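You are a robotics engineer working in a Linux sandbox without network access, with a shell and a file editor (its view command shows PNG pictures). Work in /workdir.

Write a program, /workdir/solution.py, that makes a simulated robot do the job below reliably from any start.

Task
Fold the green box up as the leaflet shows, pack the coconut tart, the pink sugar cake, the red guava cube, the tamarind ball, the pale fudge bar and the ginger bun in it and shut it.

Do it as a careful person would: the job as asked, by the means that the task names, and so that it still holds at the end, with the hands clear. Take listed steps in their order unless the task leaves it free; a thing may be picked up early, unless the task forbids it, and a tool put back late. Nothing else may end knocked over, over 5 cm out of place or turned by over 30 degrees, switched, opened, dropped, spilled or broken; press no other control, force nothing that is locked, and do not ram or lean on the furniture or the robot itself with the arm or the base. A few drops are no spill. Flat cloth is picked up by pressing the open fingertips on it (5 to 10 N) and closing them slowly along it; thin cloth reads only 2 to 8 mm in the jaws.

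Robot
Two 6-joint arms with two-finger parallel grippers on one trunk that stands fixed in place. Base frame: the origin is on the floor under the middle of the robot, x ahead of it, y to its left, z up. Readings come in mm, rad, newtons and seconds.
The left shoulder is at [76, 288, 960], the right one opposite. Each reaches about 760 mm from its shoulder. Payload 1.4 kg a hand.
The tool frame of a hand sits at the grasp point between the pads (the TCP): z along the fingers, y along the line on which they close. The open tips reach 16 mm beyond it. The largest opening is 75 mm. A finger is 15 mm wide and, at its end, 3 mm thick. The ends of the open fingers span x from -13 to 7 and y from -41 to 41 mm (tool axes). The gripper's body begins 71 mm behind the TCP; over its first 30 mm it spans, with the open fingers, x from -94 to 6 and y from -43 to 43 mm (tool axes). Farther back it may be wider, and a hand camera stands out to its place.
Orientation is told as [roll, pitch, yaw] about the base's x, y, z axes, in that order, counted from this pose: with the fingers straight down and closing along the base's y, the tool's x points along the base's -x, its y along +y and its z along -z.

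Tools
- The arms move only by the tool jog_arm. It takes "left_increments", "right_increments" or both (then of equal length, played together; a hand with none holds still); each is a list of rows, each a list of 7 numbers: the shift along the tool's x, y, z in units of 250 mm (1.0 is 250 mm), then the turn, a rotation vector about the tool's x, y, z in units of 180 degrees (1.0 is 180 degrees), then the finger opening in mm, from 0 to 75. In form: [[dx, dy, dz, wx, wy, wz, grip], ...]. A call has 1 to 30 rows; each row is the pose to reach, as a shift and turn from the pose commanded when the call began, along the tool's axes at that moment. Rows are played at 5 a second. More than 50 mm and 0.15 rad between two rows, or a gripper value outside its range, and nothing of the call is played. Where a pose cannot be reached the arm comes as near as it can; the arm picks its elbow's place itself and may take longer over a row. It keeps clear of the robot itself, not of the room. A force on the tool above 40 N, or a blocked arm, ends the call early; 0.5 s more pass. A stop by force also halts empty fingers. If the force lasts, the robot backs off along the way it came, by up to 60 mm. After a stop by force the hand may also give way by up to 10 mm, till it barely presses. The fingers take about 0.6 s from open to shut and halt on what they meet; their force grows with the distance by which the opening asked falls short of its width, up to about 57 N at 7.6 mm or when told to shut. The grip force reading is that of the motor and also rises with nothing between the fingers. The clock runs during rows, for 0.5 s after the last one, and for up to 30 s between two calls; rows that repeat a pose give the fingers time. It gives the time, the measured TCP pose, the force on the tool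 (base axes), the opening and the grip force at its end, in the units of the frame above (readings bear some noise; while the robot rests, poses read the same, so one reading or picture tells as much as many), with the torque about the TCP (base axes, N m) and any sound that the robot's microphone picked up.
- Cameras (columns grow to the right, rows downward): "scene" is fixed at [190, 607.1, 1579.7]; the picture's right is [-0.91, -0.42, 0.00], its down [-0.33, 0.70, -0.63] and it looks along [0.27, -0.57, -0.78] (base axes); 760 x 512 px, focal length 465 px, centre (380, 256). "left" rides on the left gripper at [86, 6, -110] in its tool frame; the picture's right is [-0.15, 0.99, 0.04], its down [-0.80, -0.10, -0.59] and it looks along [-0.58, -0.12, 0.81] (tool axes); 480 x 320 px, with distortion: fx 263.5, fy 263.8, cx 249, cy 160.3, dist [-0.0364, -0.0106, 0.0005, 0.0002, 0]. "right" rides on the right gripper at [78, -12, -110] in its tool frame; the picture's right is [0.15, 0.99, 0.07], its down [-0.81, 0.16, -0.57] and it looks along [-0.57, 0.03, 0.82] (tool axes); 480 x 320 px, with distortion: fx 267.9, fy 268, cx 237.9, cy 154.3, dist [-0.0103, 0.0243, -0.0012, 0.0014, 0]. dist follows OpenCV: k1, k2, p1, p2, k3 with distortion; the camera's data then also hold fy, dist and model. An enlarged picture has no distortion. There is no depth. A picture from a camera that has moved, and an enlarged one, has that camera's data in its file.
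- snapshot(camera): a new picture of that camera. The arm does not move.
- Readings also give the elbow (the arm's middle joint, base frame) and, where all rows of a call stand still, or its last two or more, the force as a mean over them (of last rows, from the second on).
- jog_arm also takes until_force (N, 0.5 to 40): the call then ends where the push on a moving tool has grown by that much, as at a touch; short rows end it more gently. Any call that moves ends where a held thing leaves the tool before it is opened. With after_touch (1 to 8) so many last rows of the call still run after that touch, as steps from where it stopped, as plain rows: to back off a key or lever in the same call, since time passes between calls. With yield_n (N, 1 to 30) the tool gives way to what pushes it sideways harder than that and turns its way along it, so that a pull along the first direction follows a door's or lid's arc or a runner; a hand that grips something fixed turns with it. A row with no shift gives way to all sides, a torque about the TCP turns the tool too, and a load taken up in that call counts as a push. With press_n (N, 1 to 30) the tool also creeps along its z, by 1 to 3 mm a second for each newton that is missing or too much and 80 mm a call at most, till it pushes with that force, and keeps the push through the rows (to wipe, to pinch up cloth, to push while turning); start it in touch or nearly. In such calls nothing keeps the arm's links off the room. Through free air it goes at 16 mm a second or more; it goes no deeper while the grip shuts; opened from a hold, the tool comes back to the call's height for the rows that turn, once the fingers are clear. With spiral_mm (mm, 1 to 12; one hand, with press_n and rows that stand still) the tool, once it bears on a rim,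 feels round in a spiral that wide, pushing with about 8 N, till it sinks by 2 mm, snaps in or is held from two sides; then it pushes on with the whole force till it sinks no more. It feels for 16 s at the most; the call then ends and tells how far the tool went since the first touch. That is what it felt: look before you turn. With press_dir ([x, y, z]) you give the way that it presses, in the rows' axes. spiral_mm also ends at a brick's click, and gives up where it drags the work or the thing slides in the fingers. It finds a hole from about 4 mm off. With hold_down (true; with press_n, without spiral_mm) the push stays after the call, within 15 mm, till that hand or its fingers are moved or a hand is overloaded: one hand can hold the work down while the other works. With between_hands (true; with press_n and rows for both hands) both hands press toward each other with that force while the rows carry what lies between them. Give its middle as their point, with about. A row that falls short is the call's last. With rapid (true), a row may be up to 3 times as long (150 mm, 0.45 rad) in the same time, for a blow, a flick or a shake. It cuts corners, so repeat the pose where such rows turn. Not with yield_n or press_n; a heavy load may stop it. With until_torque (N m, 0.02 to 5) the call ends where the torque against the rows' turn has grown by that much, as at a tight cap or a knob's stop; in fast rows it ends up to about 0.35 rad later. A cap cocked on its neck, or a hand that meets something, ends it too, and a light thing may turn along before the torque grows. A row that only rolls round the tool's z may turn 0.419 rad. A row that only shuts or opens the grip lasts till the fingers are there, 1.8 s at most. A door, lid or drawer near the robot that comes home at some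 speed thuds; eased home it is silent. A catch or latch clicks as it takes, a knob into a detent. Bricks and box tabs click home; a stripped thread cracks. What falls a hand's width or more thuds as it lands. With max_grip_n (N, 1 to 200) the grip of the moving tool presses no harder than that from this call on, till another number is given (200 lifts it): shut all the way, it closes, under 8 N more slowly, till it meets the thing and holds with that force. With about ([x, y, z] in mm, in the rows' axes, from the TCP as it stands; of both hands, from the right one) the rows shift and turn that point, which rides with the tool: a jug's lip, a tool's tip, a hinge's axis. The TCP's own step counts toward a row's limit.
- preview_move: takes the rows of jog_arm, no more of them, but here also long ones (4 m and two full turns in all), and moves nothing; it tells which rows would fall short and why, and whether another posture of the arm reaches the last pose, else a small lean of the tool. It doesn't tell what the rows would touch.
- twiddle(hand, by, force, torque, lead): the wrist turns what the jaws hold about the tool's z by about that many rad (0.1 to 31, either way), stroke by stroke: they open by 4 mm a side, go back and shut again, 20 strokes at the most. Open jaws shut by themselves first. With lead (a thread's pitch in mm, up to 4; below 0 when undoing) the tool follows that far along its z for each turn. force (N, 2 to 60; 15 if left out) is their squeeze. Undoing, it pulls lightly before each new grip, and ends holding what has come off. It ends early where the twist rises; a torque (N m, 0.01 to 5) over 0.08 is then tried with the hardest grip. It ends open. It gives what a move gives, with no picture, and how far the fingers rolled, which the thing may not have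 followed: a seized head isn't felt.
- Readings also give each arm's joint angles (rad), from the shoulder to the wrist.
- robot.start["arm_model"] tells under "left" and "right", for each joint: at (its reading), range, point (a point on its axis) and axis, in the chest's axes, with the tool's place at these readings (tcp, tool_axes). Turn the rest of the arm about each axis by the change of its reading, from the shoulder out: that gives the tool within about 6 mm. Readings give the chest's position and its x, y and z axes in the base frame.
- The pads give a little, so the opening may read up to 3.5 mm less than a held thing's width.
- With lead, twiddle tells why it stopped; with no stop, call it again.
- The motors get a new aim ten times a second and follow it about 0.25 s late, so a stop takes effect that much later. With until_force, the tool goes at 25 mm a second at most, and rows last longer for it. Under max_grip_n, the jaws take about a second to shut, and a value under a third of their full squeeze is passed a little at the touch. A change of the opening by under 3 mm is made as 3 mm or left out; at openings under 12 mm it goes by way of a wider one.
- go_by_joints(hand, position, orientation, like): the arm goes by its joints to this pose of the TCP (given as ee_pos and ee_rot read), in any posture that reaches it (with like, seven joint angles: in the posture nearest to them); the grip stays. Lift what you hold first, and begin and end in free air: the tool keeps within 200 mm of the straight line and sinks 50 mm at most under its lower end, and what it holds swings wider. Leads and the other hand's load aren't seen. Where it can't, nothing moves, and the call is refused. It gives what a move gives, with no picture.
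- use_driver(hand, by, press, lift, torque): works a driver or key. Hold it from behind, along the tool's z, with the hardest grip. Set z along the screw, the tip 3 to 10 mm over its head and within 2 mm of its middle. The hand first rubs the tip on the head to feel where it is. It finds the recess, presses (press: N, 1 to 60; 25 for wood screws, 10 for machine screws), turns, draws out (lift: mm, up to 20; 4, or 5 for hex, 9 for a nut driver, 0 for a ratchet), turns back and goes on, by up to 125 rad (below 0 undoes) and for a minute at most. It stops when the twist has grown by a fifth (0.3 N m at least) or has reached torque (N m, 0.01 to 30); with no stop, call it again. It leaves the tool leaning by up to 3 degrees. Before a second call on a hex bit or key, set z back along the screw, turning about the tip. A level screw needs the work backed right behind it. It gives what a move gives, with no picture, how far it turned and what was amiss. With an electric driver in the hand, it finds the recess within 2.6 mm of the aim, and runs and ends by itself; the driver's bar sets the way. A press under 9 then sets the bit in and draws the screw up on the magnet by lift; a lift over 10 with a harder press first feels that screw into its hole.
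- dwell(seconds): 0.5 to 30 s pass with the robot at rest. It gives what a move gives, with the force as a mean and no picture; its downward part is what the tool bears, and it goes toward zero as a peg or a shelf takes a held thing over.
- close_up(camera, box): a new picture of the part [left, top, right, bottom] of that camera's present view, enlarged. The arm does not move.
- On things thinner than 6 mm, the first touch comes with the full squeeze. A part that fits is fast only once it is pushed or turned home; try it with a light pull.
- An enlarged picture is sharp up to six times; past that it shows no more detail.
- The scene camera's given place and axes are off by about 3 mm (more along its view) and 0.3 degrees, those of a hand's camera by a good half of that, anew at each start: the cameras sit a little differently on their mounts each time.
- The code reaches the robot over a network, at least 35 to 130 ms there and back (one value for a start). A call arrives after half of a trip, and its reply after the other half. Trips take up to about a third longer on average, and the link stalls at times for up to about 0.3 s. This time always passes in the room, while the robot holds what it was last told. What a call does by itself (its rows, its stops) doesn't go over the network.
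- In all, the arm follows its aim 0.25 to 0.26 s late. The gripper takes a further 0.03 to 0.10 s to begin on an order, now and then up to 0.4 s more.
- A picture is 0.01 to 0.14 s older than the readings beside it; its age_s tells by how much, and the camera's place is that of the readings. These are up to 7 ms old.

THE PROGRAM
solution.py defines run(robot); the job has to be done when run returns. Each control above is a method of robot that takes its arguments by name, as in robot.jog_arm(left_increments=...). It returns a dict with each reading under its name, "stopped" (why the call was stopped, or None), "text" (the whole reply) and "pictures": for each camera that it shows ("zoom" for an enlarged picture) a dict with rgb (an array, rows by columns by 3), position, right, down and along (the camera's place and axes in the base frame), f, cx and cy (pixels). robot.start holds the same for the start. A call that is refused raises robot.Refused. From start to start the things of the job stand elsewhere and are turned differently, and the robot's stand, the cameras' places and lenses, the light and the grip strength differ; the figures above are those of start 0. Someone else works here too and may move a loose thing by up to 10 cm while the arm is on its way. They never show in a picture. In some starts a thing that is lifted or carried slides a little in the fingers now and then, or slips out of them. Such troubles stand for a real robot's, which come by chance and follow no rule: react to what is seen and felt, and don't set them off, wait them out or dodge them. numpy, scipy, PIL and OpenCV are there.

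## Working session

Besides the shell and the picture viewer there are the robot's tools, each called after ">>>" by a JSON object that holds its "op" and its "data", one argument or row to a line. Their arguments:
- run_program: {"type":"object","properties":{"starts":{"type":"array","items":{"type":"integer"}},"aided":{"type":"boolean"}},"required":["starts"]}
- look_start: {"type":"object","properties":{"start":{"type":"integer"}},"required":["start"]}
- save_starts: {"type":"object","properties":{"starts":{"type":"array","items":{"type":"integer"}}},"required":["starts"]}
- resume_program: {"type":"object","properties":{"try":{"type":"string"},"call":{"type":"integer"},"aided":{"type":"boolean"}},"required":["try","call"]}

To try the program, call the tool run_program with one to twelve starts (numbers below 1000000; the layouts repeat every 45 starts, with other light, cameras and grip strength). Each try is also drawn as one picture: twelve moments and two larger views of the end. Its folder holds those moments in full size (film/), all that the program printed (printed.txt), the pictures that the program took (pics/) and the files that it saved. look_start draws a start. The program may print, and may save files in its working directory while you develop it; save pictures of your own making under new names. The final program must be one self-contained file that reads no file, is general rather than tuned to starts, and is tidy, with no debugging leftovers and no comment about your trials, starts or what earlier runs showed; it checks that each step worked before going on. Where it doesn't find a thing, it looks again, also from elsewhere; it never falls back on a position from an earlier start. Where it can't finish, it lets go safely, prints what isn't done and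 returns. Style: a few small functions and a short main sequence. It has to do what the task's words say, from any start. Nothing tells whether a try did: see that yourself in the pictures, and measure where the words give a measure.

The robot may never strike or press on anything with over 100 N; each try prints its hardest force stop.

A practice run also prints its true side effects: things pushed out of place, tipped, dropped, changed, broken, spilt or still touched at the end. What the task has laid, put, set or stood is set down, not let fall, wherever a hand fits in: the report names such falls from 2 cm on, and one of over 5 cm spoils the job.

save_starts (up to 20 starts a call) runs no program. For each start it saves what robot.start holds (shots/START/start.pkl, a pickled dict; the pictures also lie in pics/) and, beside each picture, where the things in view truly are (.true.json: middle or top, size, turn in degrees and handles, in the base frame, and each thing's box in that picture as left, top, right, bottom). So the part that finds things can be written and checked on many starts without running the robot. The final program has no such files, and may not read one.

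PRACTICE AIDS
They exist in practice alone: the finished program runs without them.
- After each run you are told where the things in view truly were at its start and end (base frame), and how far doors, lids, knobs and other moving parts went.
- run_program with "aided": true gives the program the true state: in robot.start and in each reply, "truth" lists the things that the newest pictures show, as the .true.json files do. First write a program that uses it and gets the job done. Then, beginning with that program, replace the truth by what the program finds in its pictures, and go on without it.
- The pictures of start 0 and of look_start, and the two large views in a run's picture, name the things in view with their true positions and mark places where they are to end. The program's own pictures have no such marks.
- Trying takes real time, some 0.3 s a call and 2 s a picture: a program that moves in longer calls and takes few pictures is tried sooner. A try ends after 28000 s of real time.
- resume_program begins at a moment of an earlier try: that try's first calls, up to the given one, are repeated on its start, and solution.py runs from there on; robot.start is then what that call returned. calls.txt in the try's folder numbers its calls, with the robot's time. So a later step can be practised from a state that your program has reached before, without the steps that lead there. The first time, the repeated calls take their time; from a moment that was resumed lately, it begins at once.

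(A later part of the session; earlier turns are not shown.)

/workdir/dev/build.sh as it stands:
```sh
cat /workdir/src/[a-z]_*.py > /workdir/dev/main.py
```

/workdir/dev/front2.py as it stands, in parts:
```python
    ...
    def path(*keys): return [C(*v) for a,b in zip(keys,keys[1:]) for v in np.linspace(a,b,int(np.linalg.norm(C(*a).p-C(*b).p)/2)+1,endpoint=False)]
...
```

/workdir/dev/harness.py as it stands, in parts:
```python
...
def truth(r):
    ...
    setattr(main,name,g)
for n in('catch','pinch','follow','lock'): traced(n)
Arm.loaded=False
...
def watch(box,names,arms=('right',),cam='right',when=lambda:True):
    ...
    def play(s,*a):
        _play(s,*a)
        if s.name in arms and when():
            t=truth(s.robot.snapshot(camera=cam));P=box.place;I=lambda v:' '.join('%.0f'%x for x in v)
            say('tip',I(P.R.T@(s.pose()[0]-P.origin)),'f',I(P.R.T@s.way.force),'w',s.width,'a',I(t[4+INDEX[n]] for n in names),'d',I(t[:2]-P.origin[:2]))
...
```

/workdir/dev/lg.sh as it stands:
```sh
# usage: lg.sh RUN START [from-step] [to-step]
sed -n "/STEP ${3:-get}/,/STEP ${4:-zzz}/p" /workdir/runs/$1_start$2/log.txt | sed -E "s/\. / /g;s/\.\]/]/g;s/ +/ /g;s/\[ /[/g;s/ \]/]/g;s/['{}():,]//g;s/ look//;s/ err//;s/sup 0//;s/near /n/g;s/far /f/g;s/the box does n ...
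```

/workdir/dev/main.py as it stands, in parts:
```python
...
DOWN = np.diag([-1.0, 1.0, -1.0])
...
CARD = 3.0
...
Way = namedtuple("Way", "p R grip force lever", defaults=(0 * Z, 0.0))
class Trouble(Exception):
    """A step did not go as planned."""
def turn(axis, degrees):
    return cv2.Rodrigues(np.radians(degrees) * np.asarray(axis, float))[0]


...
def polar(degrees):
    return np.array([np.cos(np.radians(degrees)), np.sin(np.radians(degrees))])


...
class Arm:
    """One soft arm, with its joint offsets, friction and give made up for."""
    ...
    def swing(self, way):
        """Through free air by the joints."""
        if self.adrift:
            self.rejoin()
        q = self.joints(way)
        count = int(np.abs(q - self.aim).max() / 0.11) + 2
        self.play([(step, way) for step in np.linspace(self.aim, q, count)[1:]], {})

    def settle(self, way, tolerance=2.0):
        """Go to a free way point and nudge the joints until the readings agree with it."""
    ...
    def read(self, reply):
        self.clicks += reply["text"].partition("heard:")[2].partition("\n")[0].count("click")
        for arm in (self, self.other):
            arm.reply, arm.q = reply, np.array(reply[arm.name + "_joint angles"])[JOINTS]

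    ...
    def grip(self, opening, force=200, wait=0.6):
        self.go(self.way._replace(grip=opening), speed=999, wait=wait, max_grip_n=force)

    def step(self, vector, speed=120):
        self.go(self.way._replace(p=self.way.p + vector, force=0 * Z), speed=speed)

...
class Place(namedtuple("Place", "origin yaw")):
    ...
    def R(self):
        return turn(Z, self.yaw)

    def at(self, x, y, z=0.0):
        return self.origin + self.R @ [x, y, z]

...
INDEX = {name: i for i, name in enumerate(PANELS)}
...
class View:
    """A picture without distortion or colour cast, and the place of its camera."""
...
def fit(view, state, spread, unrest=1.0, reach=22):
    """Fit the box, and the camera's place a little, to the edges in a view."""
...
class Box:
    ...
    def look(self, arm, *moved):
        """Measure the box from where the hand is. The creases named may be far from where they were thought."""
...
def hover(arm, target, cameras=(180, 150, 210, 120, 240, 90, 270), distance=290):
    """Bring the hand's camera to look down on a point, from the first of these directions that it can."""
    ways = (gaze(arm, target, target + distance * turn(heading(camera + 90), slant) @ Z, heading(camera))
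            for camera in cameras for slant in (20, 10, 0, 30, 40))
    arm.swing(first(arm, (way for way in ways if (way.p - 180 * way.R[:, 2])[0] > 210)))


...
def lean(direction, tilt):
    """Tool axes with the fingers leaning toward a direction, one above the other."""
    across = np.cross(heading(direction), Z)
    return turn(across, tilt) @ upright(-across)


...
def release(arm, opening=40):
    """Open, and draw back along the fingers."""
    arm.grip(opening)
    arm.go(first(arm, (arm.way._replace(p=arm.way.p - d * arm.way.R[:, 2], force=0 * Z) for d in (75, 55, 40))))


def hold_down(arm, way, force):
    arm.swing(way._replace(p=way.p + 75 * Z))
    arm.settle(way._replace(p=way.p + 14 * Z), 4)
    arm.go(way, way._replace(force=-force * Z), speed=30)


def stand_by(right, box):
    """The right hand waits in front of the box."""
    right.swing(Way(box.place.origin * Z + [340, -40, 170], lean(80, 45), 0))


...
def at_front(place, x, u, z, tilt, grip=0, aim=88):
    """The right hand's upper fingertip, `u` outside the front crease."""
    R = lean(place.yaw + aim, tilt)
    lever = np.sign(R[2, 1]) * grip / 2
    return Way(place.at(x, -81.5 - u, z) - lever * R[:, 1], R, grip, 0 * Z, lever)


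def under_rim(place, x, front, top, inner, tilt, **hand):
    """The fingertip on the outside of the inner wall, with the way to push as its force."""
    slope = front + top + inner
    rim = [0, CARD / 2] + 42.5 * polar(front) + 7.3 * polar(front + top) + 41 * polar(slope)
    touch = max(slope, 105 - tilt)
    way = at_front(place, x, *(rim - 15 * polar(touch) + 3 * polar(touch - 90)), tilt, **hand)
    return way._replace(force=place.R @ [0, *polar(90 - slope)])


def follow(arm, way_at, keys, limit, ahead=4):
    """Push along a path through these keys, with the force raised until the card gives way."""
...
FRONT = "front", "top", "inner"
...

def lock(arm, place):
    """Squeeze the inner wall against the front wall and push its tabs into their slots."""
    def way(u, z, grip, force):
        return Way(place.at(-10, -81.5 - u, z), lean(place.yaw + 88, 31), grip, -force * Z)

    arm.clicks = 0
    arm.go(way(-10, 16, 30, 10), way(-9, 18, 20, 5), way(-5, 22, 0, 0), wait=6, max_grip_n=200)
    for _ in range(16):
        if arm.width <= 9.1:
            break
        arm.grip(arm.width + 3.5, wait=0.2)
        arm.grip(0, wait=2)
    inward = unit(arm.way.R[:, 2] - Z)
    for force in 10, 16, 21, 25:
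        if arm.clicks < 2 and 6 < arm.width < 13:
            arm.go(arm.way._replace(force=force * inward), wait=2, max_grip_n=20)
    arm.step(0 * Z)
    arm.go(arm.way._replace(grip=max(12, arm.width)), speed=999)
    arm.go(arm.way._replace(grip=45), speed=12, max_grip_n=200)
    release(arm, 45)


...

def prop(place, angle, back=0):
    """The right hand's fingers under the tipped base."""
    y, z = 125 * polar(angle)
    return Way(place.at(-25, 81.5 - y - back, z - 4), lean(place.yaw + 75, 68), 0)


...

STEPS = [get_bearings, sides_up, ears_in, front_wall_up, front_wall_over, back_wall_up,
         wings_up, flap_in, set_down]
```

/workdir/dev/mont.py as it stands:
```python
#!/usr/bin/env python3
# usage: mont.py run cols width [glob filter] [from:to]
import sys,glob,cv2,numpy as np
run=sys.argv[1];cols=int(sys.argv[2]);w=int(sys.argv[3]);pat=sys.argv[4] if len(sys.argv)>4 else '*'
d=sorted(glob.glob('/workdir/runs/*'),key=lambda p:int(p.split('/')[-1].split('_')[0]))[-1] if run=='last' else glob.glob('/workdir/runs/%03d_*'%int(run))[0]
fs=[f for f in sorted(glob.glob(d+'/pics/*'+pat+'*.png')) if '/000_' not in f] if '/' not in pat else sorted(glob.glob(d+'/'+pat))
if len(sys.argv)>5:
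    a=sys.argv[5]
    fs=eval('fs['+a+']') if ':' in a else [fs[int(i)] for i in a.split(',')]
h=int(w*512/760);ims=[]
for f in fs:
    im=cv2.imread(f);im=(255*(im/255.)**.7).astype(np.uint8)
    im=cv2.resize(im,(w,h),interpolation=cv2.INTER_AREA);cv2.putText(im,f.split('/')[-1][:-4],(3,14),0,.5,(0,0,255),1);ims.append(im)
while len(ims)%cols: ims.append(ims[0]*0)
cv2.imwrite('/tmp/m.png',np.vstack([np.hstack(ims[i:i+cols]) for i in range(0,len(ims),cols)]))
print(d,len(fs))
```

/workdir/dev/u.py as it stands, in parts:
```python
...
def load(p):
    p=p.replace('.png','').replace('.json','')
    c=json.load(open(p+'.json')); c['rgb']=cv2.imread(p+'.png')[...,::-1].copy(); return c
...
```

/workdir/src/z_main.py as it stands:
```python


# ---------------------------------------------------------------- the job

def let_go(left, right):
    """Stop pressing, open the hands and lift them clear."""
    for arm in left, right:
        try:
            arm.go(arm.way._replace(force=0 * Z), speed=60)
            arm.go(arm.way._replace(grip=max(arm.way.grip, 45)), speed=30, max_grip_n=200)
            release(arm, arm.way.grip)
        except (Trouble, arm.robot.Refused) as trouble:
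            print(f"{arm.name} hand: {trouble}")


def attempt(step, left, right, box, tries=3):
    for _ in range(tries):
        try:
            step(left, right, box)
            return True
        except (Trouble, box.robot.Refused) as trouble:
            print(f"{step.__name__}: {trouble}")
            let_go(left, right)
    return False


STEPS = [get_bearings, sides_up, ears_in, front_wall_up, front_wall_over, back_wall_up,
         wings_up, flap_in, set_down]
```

```bash
cd /workdir && sh dev/lg.sh 103 11 front | head -c 5000; echo; for s in 2 7 11 16; do sh dev/lg.sh 102 $s sides_up | head -c 3000; done; cat dev/tuck1.py
```

```text
333 STEP front t 726.3 real 0|338 tip -14 -196 27 f 0 0 0 w 39.9 a 31 1 1 0 d 4 4|340 tip -11 -177 25 f 0 0 0 w 39.9 a 31 1 1 0 d 4 4|342 tip -9 -164 25 f 0 0 0 w 39.9 a 31 1 1 0 d 4 4|344 tip -8 -158 33 f 0 1 1 w 39.9 a 36 1 1 0 d 4 4|346 tip -9 -151 39 f -0 1 1 w 39.9 a 42 2 1 0 d 4 4|348 tip -10 -145 43 f -0 1 1 w 39.9 a 46 3 2 0 d 4 4|350 tip -10 -139 49 f -0 1 1 w 39.9 a 51 3 2 0 d 4 4|352 tip -11 -134 51 f -0 1 1 w 39.9 a 56 4 3 0 d 4 4|354 tip -11 -129 55 f -0 1 1 w 39.9 a 60 4 3 0 d 4 4|356 tip -10 -121 60 f -0 1 1 w 39.9 a 66 4 3 0 d 4 4|358 tip -10 -113 63 f -0 1 0 w 39.9 a 72 4 3 0 d 4 4|360 tip -11 -104 66 f -0 1 0 w 39.9 a 79 4 3 0 d 4 4|362 tip -11 -94 68 f -0 1 -0 w 39.9 a 87 4 3 0 d 4 4|364 tip -10 -88 67 f -0 1 -1 w 39.9 a 91 6 5 0 d 4 4|366 tip -11 -83 67 f -0 1 -1 w 39.9 a 92 9 7 0 d 4 4|368 tip -12 -82 60 f -0 2 -2 w 39.9 a 92 11 9 0 d 4 4|370 tip -12 -83 57 f -0 3 -2 w 39.9 a 93 12 8 0 d 4 4|372 tip -12 -81 57 f -0 3 -3 w 39.9 a 94 12 8 0 d 4 4|374 tip -13 -80 57 f 0 5 -3 w 39.9 a 94 12 9 0 d 4 4|376 tip -13 -77 56 f 0 5 -4 w 39.9 a 96 14 10 0 d 4 4|378 tip -13 -71 53 f 0 6 -5 w 39.9 a 102 16 11 0 d 4 4|380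 tip -12 -66 49 f 1 5 -6 w 40.3 a 103 23 11 0 d 4 4|382 tip -12 -60 40 f 1 4 -8 w 40.3 a 104 49 11 0 d 4 4|384 tip -11 -59 36 f 1 1 -8 w 40.3 a 104 54 11 0 d 4 4|386 tip -9 -61 34 f 1 -0 -9 w 40.3 a 105 54 11 0 d 4 4|388 tip -10 -61 33 f 1 -1 -10 w 40.7 a 105 54 11 0 d 4 4|390 tip -9 -62 32 f 1 -2 -12 w 40.7 a 105 55 10 0 d 4 4|392 tip -10 -62 31 f 0 -3 -13 w 40.7 a 105 55 10 0 d 4 4|394 tip -11 -62 29 f 0 -3 -15 w 41.0 a 105 55 10 0 d 4 4|396 tip -11 -63 27 f 0 -5 -15 w 41.0 a 105 56 10 0 d 4 4|398 tip -11 -64 27 f 0 -6 -16 w 41.0 a 105 56 10 0 d 4 4|400 tip -13 -66 20 f 0 -7 -18 w 41.0 a 105 56 10 0 d 4 4|400 follow w 41.0 e [-2 1 2] f [1 -7 -18]|405 tip -6 -71 30 f 0 0 0 w 10.3 a 52 158 9 5 d 7 10|407 tip -10 -79 20 f 0 0 0 w 14.1 a 53 158 9 0 d 7 13|409 tip -9 -72 30 f 0 0 0 w 8.0 a 56 158 7 3 d 9 16|410 lock w 8.4 e [0 0 0] f [0 0 0]|410 !! front stopped in row 3 right hand the force on the tool passed its limit at 40 N the readings are from after the stop; the commanded pose is now the measured one|416 tip -8 -72 23 f 0 0 0 w 8.4 a 58 158 6 0 d 9 16|418 tip -5 -72 26 f 0 0 0 w 45.2 a 58 158 6 0 d 9 16|420 tip -6 -72 26 f 0 0 0 w 45.2 a 58 158 6 0 d 9 16|422 tip -10 -112 82 f 0 0 0 w 45.2 a 58 158 6 0 d 9 16|

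77 STEP sides_up t 167.6 real 158|79 [451 40 21] [-1.2 -2.8 0] .80 nside 1 0 fside 0 0 |81 [452 36 21] [0.6 -6 -0.1] .73 nside 1 0 |90 [451 40 21] [1 -1.6 0] .66 nside 7 5 |99 [449 40 21] [1.6 -0.8 -0.2] .67 nside 9 6 |109 [449 39 21] [1.7 -2 -0.3] .66 nside 13 10 |119 [448 40 21] [1 -0.8 -0.3] .67 nside 16 12 |128 [446 40 20] [0 -0.6 0.5] .67 nside 17 14 |139 [446 40 21] [0.7 -0.3 -0.4] .69 nside 19 16 |148 [445 39 21] [0.1 -1 0.5] .66 nside 21 17 |157 [444 40 21] [0.5 -1 -0.4] .65 nside 21 18 |166 [443 39 21] [1.1 -1.2 -0.1] .67 nside 23 19 |170 catch w 2.1 e [9 3 8] f [0 0 0]|181 [371 284 0] [-2.5 1.4 -0.5] .65 nside 86 84 |183 [372 288 1] [-1.4 5.7 -0.3] .79 fside 1 1 |193 [375 287 0] [-0.2 5.7 -0.6] .82 fside 10 7 |202 [376 284 0] [0.5 2.9 -0.6] .78 fside 13 11 |211 [378 284 1] [-0.2 2.9 -0.4] .78 fside 16 14 |220 [379 285 1] [0.7 3.5 -0.4] .74 fside 19 17 |230 [381 285 1] [0.4 3.9 -0.2] .81 fside 20 18 |242 [374 286 0] [0.1 2.4 -0.7] .82 fside 21 19 |251 [368 287 0] [0.2 2.5 0] .84 fside 22 20 |262 [362 289 -0] [-0.1 2.1 -0.5] .85 fside 23 21 |269 catch w 2.1 e [-2 -0 10] f [0 0 0]|280 [375 281 -0] [0 3.7 -0.5] .76 fside 88 87 ffront ear 0 -9 fback ear 0 -10 |280 FIXED|280 STEP ears_in t 641.9 real 788|284 pinch w 2.1 e [1 0 1] f [0 0 0]|290 [388 278 -0] [-1.7 3.4 -0.3] .82  |300 pinch w 2.1 e [3 0 1] f [0 0 0]|310 pinch w 2.1 e [4 -0 0] f [0 0 0]|320 [396 276 -2] [4.4 1.3 0.5] .69 nfront ear 90 89 nback ear 88 88 |330 pinch w 2.1 e [-5 0 1] f [0 0 0]|340 pinch w 2.1 e [-3 1 1] f [0 0 0]|350 [392 272 -2] [0 1.8 0.1] .82 ffront ear 88 88 fback ear 88 89 |350 STEP front_wall_up t 804.6 real 1009|357 pinch w 2.1 e [1 -1 1] f [0 0 0]|369 follow w 0.0 e [-1 -2 -1] f [-0 3 0]|377 [392 278 -0] [-2.2 -0.4 -0.4] .76 front 34 33 |377 STEP front_wall_over t 851.8 real 1062|411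 follow w 40.8 e [-2 -3 3] f [-1 -3 -16]|414 lock w 0.0 e [0 0 0] f [0 0 0]|414 !! front_wall_over stopped in row 8 right hand the held thing left the tool; the commanded pose is now the measured one|445 follow w 39.8 e [1 -13 -0] f [-1 -1 -4]|454 lock w 45.0 e [1 4 -3] f [0 0 0]|457 [399 336 -2] [-0.2 0.7 -0] .70 front 27 38 top 72 46 inner 54 9 |457 FIXED|457 !! front_wall_over the tabs do not hold|
79 STEP sides_up t 168.5 real 169|81 [317 158 333] [0.8 -1.9 0.2] .74 nside 4 0 fside -1 0 |83 [319 161 333] [2.5 0.7 -0.3] .88 fside -3 0 |92 [322 159 333] [2.6 -0.5 0.2] .90 fside 5 6 |101 [326 157 333] [4.2 -0.5 0.4] .88 fside 13 10 |110 [327 156 334] [3.1 -0.1 0.5] .87 fside 16 12 |119 [330 155 334] [4.4 -0.1 0.6] .87 fside 20 15 |129 [331 154 334] [2.8 -0.3 0.6] .86 fside 21 17 |138 [335 152 334] [5.9 -0.8 -0.1] .83 fside 23 18 |142 catch w 2.4 e [-6 5 14] f [0 0 0]|153 [377 273 1] [2 -3.8 -0] .62 fside 87 85 |157 pinch w 2.2 e [0 2 -0] f [0 0 0]|163 [413 281 -0] [1.2 2.5 -0.4] .79  |165 [410 280 0] [-1.3 1.6 0.4] .83 nside -1 0 |178 [412 280 -0] [3.5 3.1 -0.1] .78 nside 6 7 |187 [413 280 0] [4.7 2.9 0.2] .82 nside 10 12 |196 [412 280 1] [3.2 2.3 -0.4] .78 nside 14 16 |206 [415 281 1] [4.4 2.9 -0.1] .77 nside 16 18 |217 [416 282 1] [5.1 2.7 0.1] .81 nside 19 20 |226 [417 283 2] [3.5 3 0.7] .78 nside 22 22 |236 [417 284 2] [1.5 3.9 0.2] .78 nside 24 23 |240 catch w 2.2 e [17 -3 10] f [0 0 0]|251 [376 283 1] [0.3 3.4 -0.2] .80 nside 85 83 |251 STEP ears_in t 575.9 real 714|255 pinch w 1.9 e [-0 -1 1] f [0 0 0]|261 [390 281 -0] [1 2.7 -0.3] .80  |269 pinch w 1.9 e [1 1 -1] f [0 0 0]|279 pinch w 1.9 e [4 -0 1] f [0 0 0]|289 [393 278 -2] [4.2 -0.4 -0.6] .85 nfront ear 90 89 nback ear 89 88 |300 pinch w 1.9 e [-2 0 1] f [0 0 0]|311 pinch w 1.9 e [-1 -1 0] f [0 0 0]|321 [393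 275 -1] [2.8 0.5 -0.5] .84 ffront ear 89 88 fback ear 87 88 |321 STEP front_wall_up t 740.3 real 945|329 pinch w 2.2 e [-1 0 -0] f [0 0 0]|341 follow w 0.0 e [-0 -1 -0] f [1 3 0]|349 [395 279 -1] [2.1 -1.7 -0.5] .78 front 37 36 |349 STEP front_wall_over t 789.2 real 1003|377 follow w 40.6 e [0 0 0] f [0 0 0]|377 !! front_wall_over stopped in row 1 right hand the held thing left the tool; the commanded pose is now the measured one|410 follow w 40.3 e [2 4 -0] f [-3 -6 -7]|451 lock w 45.1 e [1 3 1] f [0 0 0]|454 [385 275 -4] [3.1 -0.4 -0.8] .86 front 53 53 top 56 57 inner 46 47 |454 !! front_wall_over the tabs do not hold|
80 STEP sides_up t 164.6 real 162|82 [483 -33 341] [1.2 -5.6 0.3] .72 nside 0 0 fside 0 0 |84 [484 -28 342] [2.3 -0.3 0.7] .77 nside 1 0 |95 [483 -24 341] [0.8 3.5 0.2] .82 nside 8 6 |104 [480 -23 341] [-0.4 4.1 0] .76 nside 15 10 |113 [478 -24 341] [0.1 2.9 -0.2] .73 nside 17 13 |122 [476 -23 341] [-0.2 3.7 -0.4] .74 nside 22 16 |128 catch w 2.3 e [9 -11 11] f [0 0 0]|139 [370 282 -1] [-8.3 1.9 -1.3] .68 nside 88 82 |139 FIXED|141 [374 284 -0] [-3.7 4 -0.1] .77 fside 0 1 |151 [375 280 -0] [-1.2 -0.2 -0.5] .87 fside 9 7 |161 [376 279 -1] [0.6 -1.7 -0.6] .85 fside 13 12 |170 [378 278 -0] [0.6 -1.8 -0.3] .84 nside 78 82 fside 16 15 |180 [377 280 -0] [-1.5 0.2 -0.2] .84 nside 77 82 fside 18 16 |189 [374 279 -0] [-0.8 -1.7 -0.4] .83 fside 20 18 |200 [366 282 -1] [-2.4 -1.8 -0.1] .80 fside 21 20 |210 [358 283 -2] [-0.5 -3.9 -0.1] .85 fside 21 21 |220 [344 289 -3] [-3.9 -0.8 -0.2] .79 fside 23 22 |226 catch w 4.2 e [-4 -0 4] f [0 0 0]|237 [378 281 -1] [1 0 -0.1] .80 fside 84 83 |237 STEP ears_in t 525.6 real 650|246 pinch w 1.9 e [2 1 0] f [0 0 0]|256 pinch w 1.9 e [-1 0 0] f [0 0 0]|266 [375 277 -2] [-4 -2.5 0.8] .81 nside 78 82 nfront ear 89 88 nback ear 89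 88 |275 pinch w 1.9 e [0 0 2] f [0 0 0]|286 pinch w 1.9 e [2 0 0] f [0 0 0]|296 [375 273 -2] [-4 -4.7 1] .83 nside 78 82 ffront ear 87 87 fback ear 88 90 |296 STEP front_wall_up t 664.1 real 853|302 pinch w 1.9 e [-1 -0 2] f [0 0 0]|308 [389 282 1] [-0.5 1.4 1.7] .83  |314 pinch w 2.3 e [6 -1 4] f [0 0 0]|325 follow w 0.0 e [-2 1 3] f [-0 3 1]|333 [386 289 4] [-4.4 -3.7 0.7] .80 front 33 31 |333 STEP front_wall_over t 726.2 real 930|368 follow w 41.0 e [1 0 3] f [-2 -8 -17]|377 lock w 44.8 e [2 2 -4] f [0 0 0]|380 [386 341 3] [-2.3 -0.6 0.8] .70 front 35 50 top 67 39 inner 46 1 |380 FIXED|380 !! front_wall_over the tabs do not hold|397 follow w 40.3 e [4 -1 1] f [-0 -0 -1]|397 !! front_wall_over the right hand cannot reach [381 257 795]|
80 STEP sides_up t 184.5 real 177|82 [406 202 195] [1.9 1.1 -0.1] .82 nside -1 0 fside 2 0 |84 [407 204 195] [2.7 2.9 0.1] .70 nside -1 0 |93 [406 201 195] [0.9 -1.1 -0.2] .74 nside 5 6 |105 [407 200 195] [1 -1.5 -0.2] .73 nside 10 11 |115 [408 201 195] [1.2 -1.1 0.1] .73 nside 14 14 |126 [408 201 195] [2.2 -0.6 0.2] .74 nside 15 16 |135 [409 201 195] [1.2 -0.9 -0.9] .73 nside 17 17 |145 [410 201 195] [1.5 -0.9 -0.8] .72 nside 19 19 |155 [409 201 195] [1.2 -0.7 -0.5] .72 nside 21 20 |164 [411 201 196] [2.2 -1.5 -0.4] .73 nside 22 21 |168 catch w 3.2 e [-3 -3 12] f [0 0 0]|180 [364 281 1] [-5.8 -1.5 0.1] .69 nside 86 81 |182 [367 287 1] [-2.2 4.1 0.1] .79 fside 1 0 |191 [366 285 1] [-0.9 1.9 -0.1] .85 fside 8 8 |201 [373 282 1] [5.8 -1 -0.2] .86 fside 14 12 |210 [369 284 1] [0.1 0.8 0.1] .85 fside 14 14 |219 [371 283 1] [0.4 0.2 -0] .84 fside 16 17 |232 [370 283 1] [-0.8 -0.1 0.1] .84 fside 18 19 |242 [370 282 1] [0.6 -1 -0.1] .81 fside 20 21 |251 [370 282 1] [-0.5 -1 0.1] .83 fside 21 23 |261 [370 282 1] [-0.6 -1.5 0.1] .84 fside 24 25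 |265 catch w 2.2 e [-9 1 9] f [0 0 0]|276 [375 280 -0] [0.8 -0.4 -0.1] .75 fside 87 87 ffront ear 0 -11 fback ear 0 -11 |276 FIXED|276 STEP ears_in t 645.8 real 792|281 pinch w 2.0 e [-0 1 -0] f [0 0 0]|288 [388 277 1] [2 0.3 0.2] .74  |298 pinch w 2.0 e [2 0 -1] f [0 0 0]|308 pinch w 2.0 e [3 -1 0] f [0 0 0]|318 [384 272 0] [-2 -2.8 0.1] .81 nfront ear 89 89 nback ear 88 88 |330 pinch w 2.0 e [1 1 -1] f [0 0 0]|340 pinch w 2.0 e [-0 1 2] f [0 0 0]|350 [385 270 0] [0.1 -2.9 0.3] .77 ffront ear 88 88 fback ear 89 89 |350 STEP front_wall_up t 816.4 real 1018|359 pinch w 2.0 e [3 0 1] f [0 0 0]|371 follow w 0.0 e [-0 -1 -2] f [-1 3 -0]|379 [384 278 3] [-0.1 -3.1 -0.4] .83 front 34 33 |379 STEP front_wall_over t 864.8 real 1076|406 follow w 40.5 e [0 0 0] f [0 0 0]|406 !! front_wall_over stopped in row 1 right hand the held thing left the tool; the commanded pose is now the measured one|442 follow w 41.0 e [0 3 2] f [-3 -10 -10]|450 heard click click|455 lock w 44.5 e [0 1 -2] f [0 0 0]|458 [381 269 1] [0.7 -1.6 -0.3] .81 front 93 89 top 81 79 inner 98 100 |458 STEP back_wall_up t 967.4 real 1190|470 pinch w 0.0 e [33 -8 49] f [0 0 0]|470 !! back_wall_up the fingers missed the card|490 pinch w 0.0 e [31 -8 45] f [0 0 0]|490 !! back_wall_up the fingers missed the card|
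import sys,os
sys.path.insert(0,'/workdir/dev')
from steps import *
LID=('back wall','lid','lid flap','left lid wing')
def run(robot):
    x=Ex(robot);L,R=x.L,x.R;P=x.look()
    K=lambda *a,**k:lidway(P,*a,**k)
    def st(t,h='left'): x.st(t,*LID,cam='right',h=h);[print(l) for l in L.reply['text'].split('\n') if 'heard' in l]
    W=lambda y,z,f=0:Way(P.at(0,y,z),lean(P.yaw+80,55,-1),0,f*P.R@Y)
    R.swing(W(-130,90));R.settle(W(-95,32),3);R.go(W(-82,32),speed=30)
    L.swing(K(50,0,0,dr=90));L.go(K(36,0,33,15,dr=70),K(36,0,33,15))
    L.go(*(K(*k,f=2*(k[0]>40)) for k in((38,0,33),(60,3,8),(75,5,-9),(88,8,-22),(88,28,-22),(88,45,-15),(86,62,0),(84,74,10),(85,79,20))),speed=80);st('on')
    P=x.look()
    R.go(W(-95,40));R.settle(W(-90,60),2)
    for y in(-70,-62,-55):
        R.go(W(y,60),speed=20,wait=.4);st(y,'right')
    L.go(K(88,84,20,f=2),speed=30);st('in')
    if ang(x,'lid')<78: return
    R.go(W(-110,55))
    for f in(2,6,14):
        L.go(K(90,90,20,f=f),speed=30,wait=1+10*(f>10));st(f)
    robot.snapshot(camera='left')
    for off in(0,5,10,20): L.go(K(90,90,20,off),speed=30,wait=1);st(off)
    L.go(K(90,90,10,120),speed=50);print(angs(x,LID));park(x)
```

```bash
cd /workdir && ls runs/103_start11 runs/103_start11/pics | head -60 | tr '\n' ' '; python3 dev/mont.py 103 3 480 right 20,22,24,28,31,32
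```

```text
runs/103_start11: calls.txt film film.png front.pkl log.txt pics printed.txt solution.py  runs/103_start11/pics: 381_left.json 381_left.png 386_right.json 386_right.png 388_right.json 388_right.png 390_right.json 390_right.png 392_right.json 392_right.png 394_right.json 394_right.png 396_right.json 396_right.png 398_right.json 398_right.png 400_right.json 400_right.png 402_right.json 402_right.png 404_right.json 404_right.png 406_right.json 406_right.png 408_right.json 408_right.png 410_right.json 410_right.png 412_right.json 412_right.png 414_right.json 414_right.png 416_right.json 416_right.png 418_right.json 418_right.png 420_right.json 420_right.png 422_right.json 422_right.png 424_right.json 424_right.png 426_right.json 426_right.png 428_right.json 428_right.png 430_right.json 430_right.png 432_right.json /workdir/runs/103_start11 6
```

View /tmp/m.png

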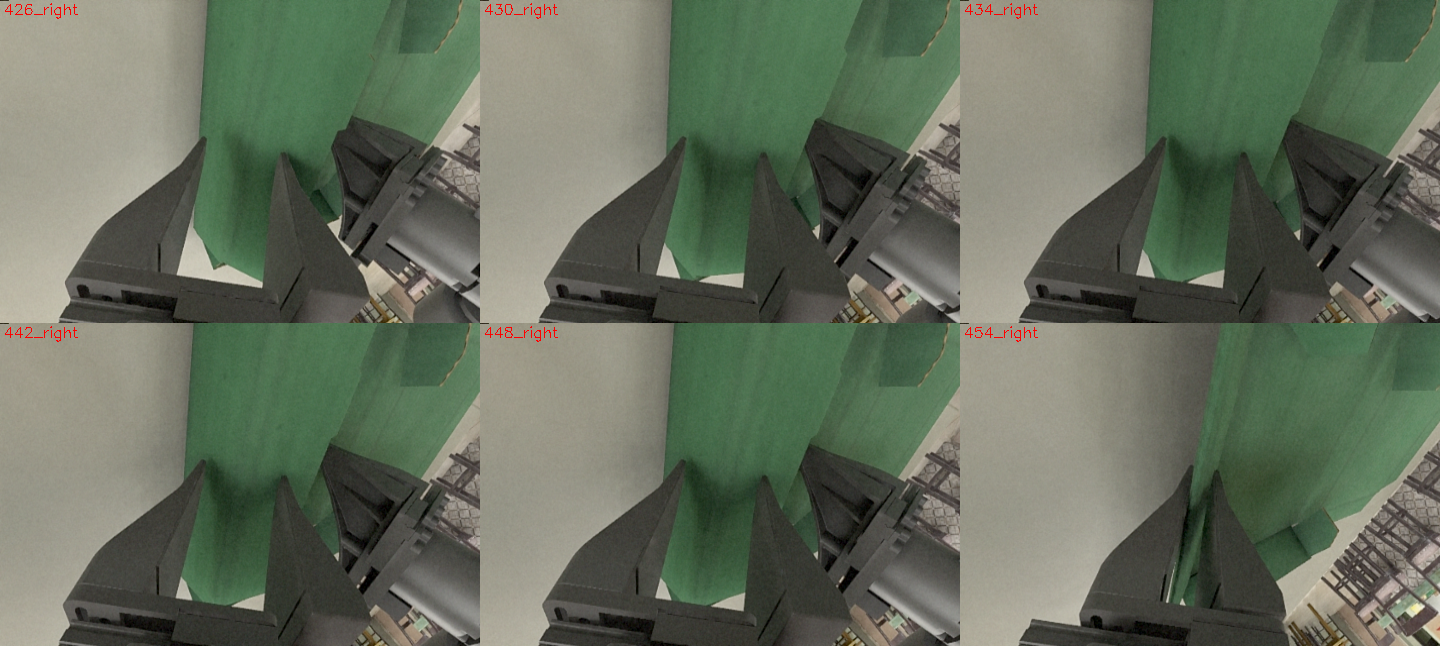

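```bash
cd /workdir && python3 - <<'E'
s=open('src/e_fold.py').read()
a=s.index('def lock(arm, place):');b=s.index('def prop(place')
new='''def roll_keys(box, *keys):
    """Angles of the front creases from where they are now through these, each with the hand's tilt."""
    keys, rolled = np.array(keys), np.maximum(keys, [box[name] for name in FRONT] + [0])
    rolled[:, 3] = np.interp(rolled[:, :3].sum(1), keys[:, :3].sum(1), keys[:, 3])
    return rolled


def front_wall_over(left, right, box):
    """Roll the wall's top and the inner wall in over the ears, until their creases keep a bend."""
    def way(*key):
        return under_rim(place, -48, *key, grip=40)

    place = box.place
    hold_down(left, Way(place.at(-20, 35, CARD), place.R @ turn(X, -15) @ DOWN, 0), 20)
    keys = roll_keys(box, (0, 0, 0, 54), (65, 6, 5, 45), (91, 7, 6, 36), (95, 45, 10, 33), (95, 72, 10, 32))
    begin = way(*keys[0])._replace(force=0 * Z)
    right.swing(begin._replace(p=begin.p + place.R @ [0, -30, 20]))
    right.settle(begin._replace(p=begin.p + place.R @ [0, -14, 4]), 4)
    follow(right, way, keys, 14)
    right.go(at_front(place, -48, -38, 34, 31, 40)._replace(force=-18 * Z),
             at_front(place, -48, -30, 20, 31, 40)._replace(force=-22 * Z), speed=15, wait=5)
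    box["front"], box["top"], box["inner"] = 55, 52, 30
    right.go(*(at_front(place, -48, u, z, 31, grip) for u, z, grip in ((-34, 48, 50), (-5, 80, 65), (20, 110, 65))), speed=40)
    left.step(0 * Z)
    left.step(place.R @ [0, 40, 130])
    stand_by(right, box)
    hover(left, box.place.at(0, -50))
    box.look(left, *FRONT)
    if box["top"] + box["inner"] < 60:
        raise Trouble("the inner wall does not keep its bend")


def lock_tabs(left, right, box):
    """Push the inner wall down, squeeze it against the front wall and let its tabs drop into their slots."""
    def way(u, z, tilt, grip, force):
        return at_front(place, 0, u, z, tilt, grip, aim=90)._replace(force=-force * Z)

    place = box.place
    keys = roll_keys(box, (45, 40, 15, 25), (75, 68, 35, 18), (90, 86, 45, 10))
    ways = [under_rim(place, 0, *key, grip=grip, aim=90) for key, grip in zip(keys, (55, 48, 38))]
    begin = ways[0]._replace(force=0 * Z)
    left.swing(begin._replace(p=begin.p + 40 * Z))
    left.settle(begin._replace(p=begin.p + 10 * Z))
    left.clicks = 0
    left.go(begin, ways[1]._replace(force=place.R @ [0, 1, -4]), ways[2]._replace(force=-12 * Z),
            way(-22, 10, 4, 27, 18), speed=25, wait=1, max_grip_n=200)
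    left.go(way(-20, 11, 0, 25, 4), way(-4, 11, 0, 0, 2), speed=25, wait=5)
    for squeeze in 25, 18, 13, 10:
        if left.clicks < 2:
            left.grip(0, squeeze, 1.6)
    left.go(left.way._replace(grip=max(12, left.width), force=0 * Z), speed=999)
    left.go(left.way._replace(grip=45), speed=12, max_grip_n=200)
    release(left, 45)
    if left.clicks:
        box["front"], box["top"], box["inner"], box["near side"], box["far side"] = 90, 81, 98, 90, 90
    hover(left, box.place.at(0, -20))
    box.look(left, *FRONT)
    if box["front"] < 80:
        raise Trouble("the tabs do not hold")


'''
s=s[:a]+new+s[b:]
s=s.replace("rim - 15 * polar(touch)","rim - 13 * polar(touch)")
s=s.replace("""    lever = np.sign(R[2, 1]) * grip / 2
    return Way(place.at(x, -81.5 - u, z) - lever * R[:, 1], R, grip, 0 * Z, lever)""","""    return Way(place.at(x, -81.5 - u, z) - grip / 2 * R[:, 1], R, grip, 0 * Z, grip / 2)""")
open('src/e_fold.py','w').write(s)
s=open('src/z_main.py').read()
s=s.replace("front_wall_over, back_wall_up","front_wall_over, lock_tabs, back_wall_up")
open('src/z_main.py','w').write(s)
s=open('dev/harness.py').read()
s=s.replace("('catch','pinch','follow','lock')","('catch','pinch','follow')")
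s=s.replace("t=truth(s.robot.snapshot(camera=cam))","t=truth(s.robot.snapshot(camera=cam or s.name))")
open('dev/harness.py','w').write(s)
s=open('dev/dry2.py').read()
s=s.replace("'lock')","'lock_tabs')")
open('dev/dry2.py','w').write(s)
E
sh dev/build.sh; cd dev; python3 -c "
from main import *
print(lean(90,20).round(2), lean(90,0).round(2))"; cd ..; python3 dev/dry2.py 11 lock_tabs
cat > solution.py <<'E'
import sys
sys.path.insert(0,'/workdir/dev')
import harness,main
from main import *
def slow(L,R,box):
    on=[0]
    harness.watch(box,('front','top','inner','base'),('left','right'),None,lambda:on[0])
    _go=Arm.go
    def go(s,*ways,wait=0,**k):
        on[0]=sys._getframe(1).f_code.co_name in('front_wall_over','lock_tabs','grip')
        for i,w in enumerate(ways): _go(s,w,wait=wait*(i==len(ways)-1),**k)
        on[0]=0
    Arm.go=go
def run(robot): harness.go(robot,'front_wall_over',steps=[slow,front_wall_over,lock_tabs],fix=True,tries=1)
E
```

```text
[[-1.    0.    0.  ]
 [ 0.    0.94  0.34]
 [ 0.    0.34 -0.94]] [[-1.  0.  0.]
 [ 0.  1.  0.]
 [ 0.  0. -1.]]
get_bearings 44 {}
sides_up 91 {'z': (22, 'sides_up:779>fold_up:711')}
ears_in 55 {'z': (29, 'ears_in:838>hold_down:809'), 'hands': (33, 'ears_in:841>ear_in:826')}
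front_wall_up 21 {}
front_wall_over 28 {}
lock_tabs 9 {}
```

>>> {"op": "resume_program", "data": {
  "try": "102_start11",
  "call": 333,
  "aided": true
}}

```text
start 11: the program ran to its end; ended at 784 s after 54 calls; force stops 0; side effects: none; picture: runs/104_start11/film.png
truly, at the start (base frame, mm): green box middle [483.0, -34.0, 736.0], turned -19.0 degrees; coconut tart middle [554.0, -305.0, 749.0], turned -26.0 degrees; green box inside top [483.0, -32.0, 737.0], turned -19.0 degrees; pink sugar cake middle [610.0, -450.0, 751.0], turned 139.0 degrees; red guava cube middle [544.0, -375.0, 751.0], turned -14.0 degrees; tamarind ball middle [463.0, -406.0, 752.0], turned -29.0 degrees; pale fudge bar middle [465.0, -318.0, 750.0], turned -95.0 degrees; ginger bun middle [520.0, -487.0, 749.0], turned 160.0 degrees; green box left side middle [361.0, 8.0, 736.0], turned to 0.0 degrees (shut 90.0, open 0.0); green box left front ear middle [327.0, -92.0, 736.0], turned to 0.0 degrees (shut 90.0, open 0.0); green box left back ear middle [395.0, 105.0, 736.0], turned to 0.0 degrees (shut 90.0, open 0.0); green box front wall middle [449.0, -131.0, 736.0], turned to -0.0 degrees (shut 90.0, open 0.0); green box wall top middle [441.0, -155.0, 736.0], turned to -0.0 degrees (shut 90.0, open 0.0); green box inner wall middle [433.0, -178.0, 736.0], turned to 0.0 degrees (shut 90.0, open 0.0); green box back wall middle [516.0, 64.0, 736.0], turned to -0.0 degrees (shut 90.0, open 0.0); green box left lid wing middle [437.0, 198.0, 736.0], turned to 0.0 degrees (shut 90.0, open 0.0)
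truly, at the end (base frame, mm): green box middle [391.0, 286.0, 736.0], turned 3.0 degrees; green box inside top [391.0, 288.0, 737.0], turned 3.0 degrees; pink sugar cake middle [610.0, -450.0, 751.0], turned 139.0 degrees; red guava cube middle [544.0, -375.0, 751.0], turned -14.0 degrees; ginger bun middle [520.0, -487.0, 749.0], turned 160.0 degrees; green box inner wall middle [397.0, 185.0, 801.0], turned to 1.5 degrees (shut 90.0, open 0.0); green box wall top middle [397.0, 183.0, 777.0], turned to 32.8 degrees (shut 90.0, open 0.0); green box left front ear middle [307.0, 204.0, 765.0], turned to 90.8 degrees (shut 90.0, open 0.0); green box front wall middle [396.0, 194.0, 755.0], turned to 59.6 degrees (shut 90.0, open 0.0); green box right front ear middle [483.0, 213.0, 765.0], turned to 90.9 degrees (shut 90.0, open 0.0); green box left side middle [277.0, 280.0, 756.0], turned to 70.5 degrees (shut 90.0, open 0.0); green box left back ear middle [296.0, 360.0, 764.0], turned to 87.7 degrees (shut 90.0, open 0.0); green box right side middle [504.0, 292.0, 756.0], turned to 71.2 degrees (shut 90.0, open 0.0); green box right back ear middle [477.0, 369.0, 764.0], turned to 89.3 degrees (shut 90.0, open 0.0); green box back wall middle [385.0, 389.0, 736.0], turned to 0.0 degrees (shut 90.0, open 0.0); green box lid middle [380.0, 487.0, 736.0], turned to -0.0 degrees (shut 90.0, open 0.0)
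truly, parts that move: green box left side turns from 90 (shut) to 0 (open) degrees: 0 at the start, 0 to 79.2 on the way, 70.5 at the end; green box left front ear turns from 90 (shut) to 0 (open) degrees: 0 at the start, 0 to 152.4 on the way, 90.8 at the end; green box left back ear turns from 90 (shut) to 0 (open) degrees: 0 at the start, 0 to 87.7 on the way, 87.7 at the end; green box front wall turns from 90 (shut) to 0 (open) degrees: -0 at the start, -0 to 104.1 on the way, 59.6 at the end; green box wall top turns from 90 (shut) to 0 (open) degrees: -0 at the start, -0 to 59.3 on the way, 32.8 at the end; green box inner wall turns from 90 (shut) to 0 (open) degrees: 0 at the start, 0 to 11.8 on the way, 1.5 at the end; green box back wall turns from 90 (shut) to 0 (open) degrees: -0 at the start, -0 to -0 on the way, 0 at the end; green box left lid wing turns from 90 (shut) to 0 (open) degrees: 0 at the start, 0 to 0 on the way, 0 at the end
FAILED front_wall_over
```

```bash
cd /workdir && sh dev/lg.sh 104 11 front | tail -c 1500; python3 dev/mont.py 104 3 480 '' -6:
```

```text
333 STEP front_wall_over t 726.3 real 0|361 follow w 40.3 e [-0 4 -2] f [-0 2 -7]|363 tip -52 -57 27 f 0 0 -18 w 40.7 a 104 54 12 0 d 4 4|366 tip -51 -61 21 f 0 0 -22 w 41.4 a 103 59 11 0 d 4 4|368 tip -47 -63 45 f 0 0 0 w 51.3 a 99 52 6 0 d 4 4|370 tip -49 -104 58 f 0 0 0 w 65.4 a 76 37 2 0 d 4 4|372 tip -49 -127 90 f 0 0 0 w 65.4 a 60 33 2 0 d 4 4|377 [390 293 4] [0.2 -0.1 1] .74 front 38 60 top 68 33 inner 43 2 nside 79 70 fside 81 71 |377 FIXED|377 !! front_wall_over the inner wall does not keep its bend|381 tip -27 -59 143 f 0 0 0 w 74.9 a 60 33 2 0 d 0 0|386 tip -68 -328 172 f 0 0 0 w 44.8 a 60 33 2 0 d 0 0|
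/workdir/runs/104_start11 6
```

View /tmp/m.png

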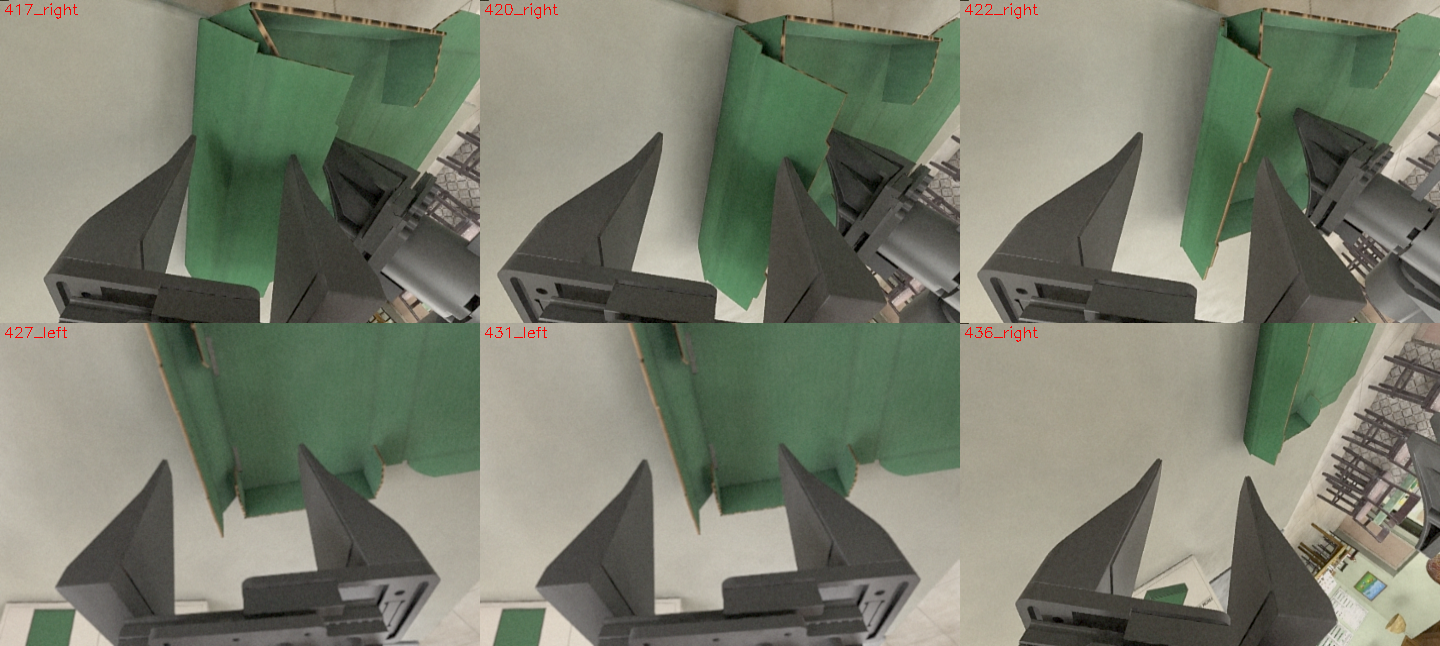

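```bash
cd /workdir && cat > dev/lk.py <<'E'
import sys;sys.path.insert(0,'/workdir/dev')
import main,pickle,glob
from main import *
cv2.setNumThreads(1)
np.set_printoptions(linewidth=200,suppress=True,precision=1)
def looks(pat):
    for f in sorted(glob.glob('/workdir/runs/%s/looks.pkl'%pat)):
        with open(f,'rb') as h:
            while 1:
                try: call,step,moved,prior,t,pic,p,R,clear=pickle.load(h)
                except EOFError: break
                v=View(pic);v.p,v.R=p,R;v.clear=np.unpackbits(clear).reshape(v.clear.shape)
                yield f.split('/')[3],call,step,moved,prior,t,v
def diff(a,t):
    d=a-t;d[3]=(d[3]+90)%180-90;return d
E
cat > /tmp/t.py <<'E'
import sys;sys.path.insert(0,'/workdir/dev')
from lk import *
import time
D=[d for d in looks('102_*') if d[2] in('sides_up','ears_in','front_wall_up')]
print(len(D))
for zs,un in eval(sys.argv[1]):
    E=[];A=[];B=[];S=[];t0=time.time()
    for run,call,step,moved,prior,t,v in D:
        spread=np.r_[10,10,zs,4,[12 if n in moved else .3+1.5*(abs(prior[4+i])>5) for n,i in INDEX.items()]]
        f=fit(v,prior,spread,unrest=un);d=diff(f.state,t);d[2]=f.state[2]-prior[2];E.append(d[:4]);S.append(f.support)
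        for n in moved:
            if 'side' in n:(A if t[4+INDEX[n]]<50 else B).append(d[4+INDEX[n]])
    r=lambda a:np.sqrt(np.nanmean(np.square(a),0))
    print(zs,un,'xyzw rms',r(E),'mean',np.nanmean(E,0),'low %.1f high %.1f'%(r(A),r(B)),np.array(B),'sup %.3f'%np.mean(S),'t %.2f'%((time.time()-t0)/len(D)))
E
export OMP_NUM_THREADS=1; python3 /tmp/t.py "[(0,1),(4,1),(4,4)]" & python3 /tmp/t.py "[(0,2),(0,4),(4,2)]"; wait
```

```text
95
0 2 xyzw rms [2.  2.4 0.  0.4] mean [ 0.8  0.2  0.  -0.1] low 2.1 high 1.4 [2.3 1.2 1.1 0.1 0.5 1.3 1.5 1.8] sup 0.779 t 0.11
0 4 xyzw rms [1.8 2.4 0.  0.4] mean [ 1.   0.   0.  -0.1] low 2.0 high 1.2 [1.9 1.1 0.3 0.2 0.2 1.4 1.2 1.7] sup 0.779 t 0.11
4 2 xyzw rms [1.9 2.4 1.  0.4] mean [ 0.7  0.1 -0.1 -0.1] low 2.0 high 1.2 [ 2.   1.1  0.8 -0.1  0.5  1.4  1.1  1.6] sup 0.779 t 0.11
95
0 1 xyzw rms [2.5 2.5 0.  0.4] mean [ 0.6  0.3  0.  -0.1] low 2.3 high 3.1 [6.1 1.5 5.  0.3 1.5 1.1 1.7 2. ] sup 0.780 t 0.11
4 1 xyzw rms [2.4 2.5 1.4 0.4] mean [ 0.6  0.1 -0.2 -0.1] low 2.2 high 1.4 [ 2.5  1.2  1.  -0.1  0.2  1.3  1.4  1.5] sup 0.778 t 0.11
4 4 xyzw rms [1.8 2.5 0.6 0.4] mean [ 0.9 -0.  -0.1 -0.1] low 1.9 high 1.2 [1.9 1.2 0.5 0.2 0.3 1.4 1.1 1.7] sup 0.779 t 0.11
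```

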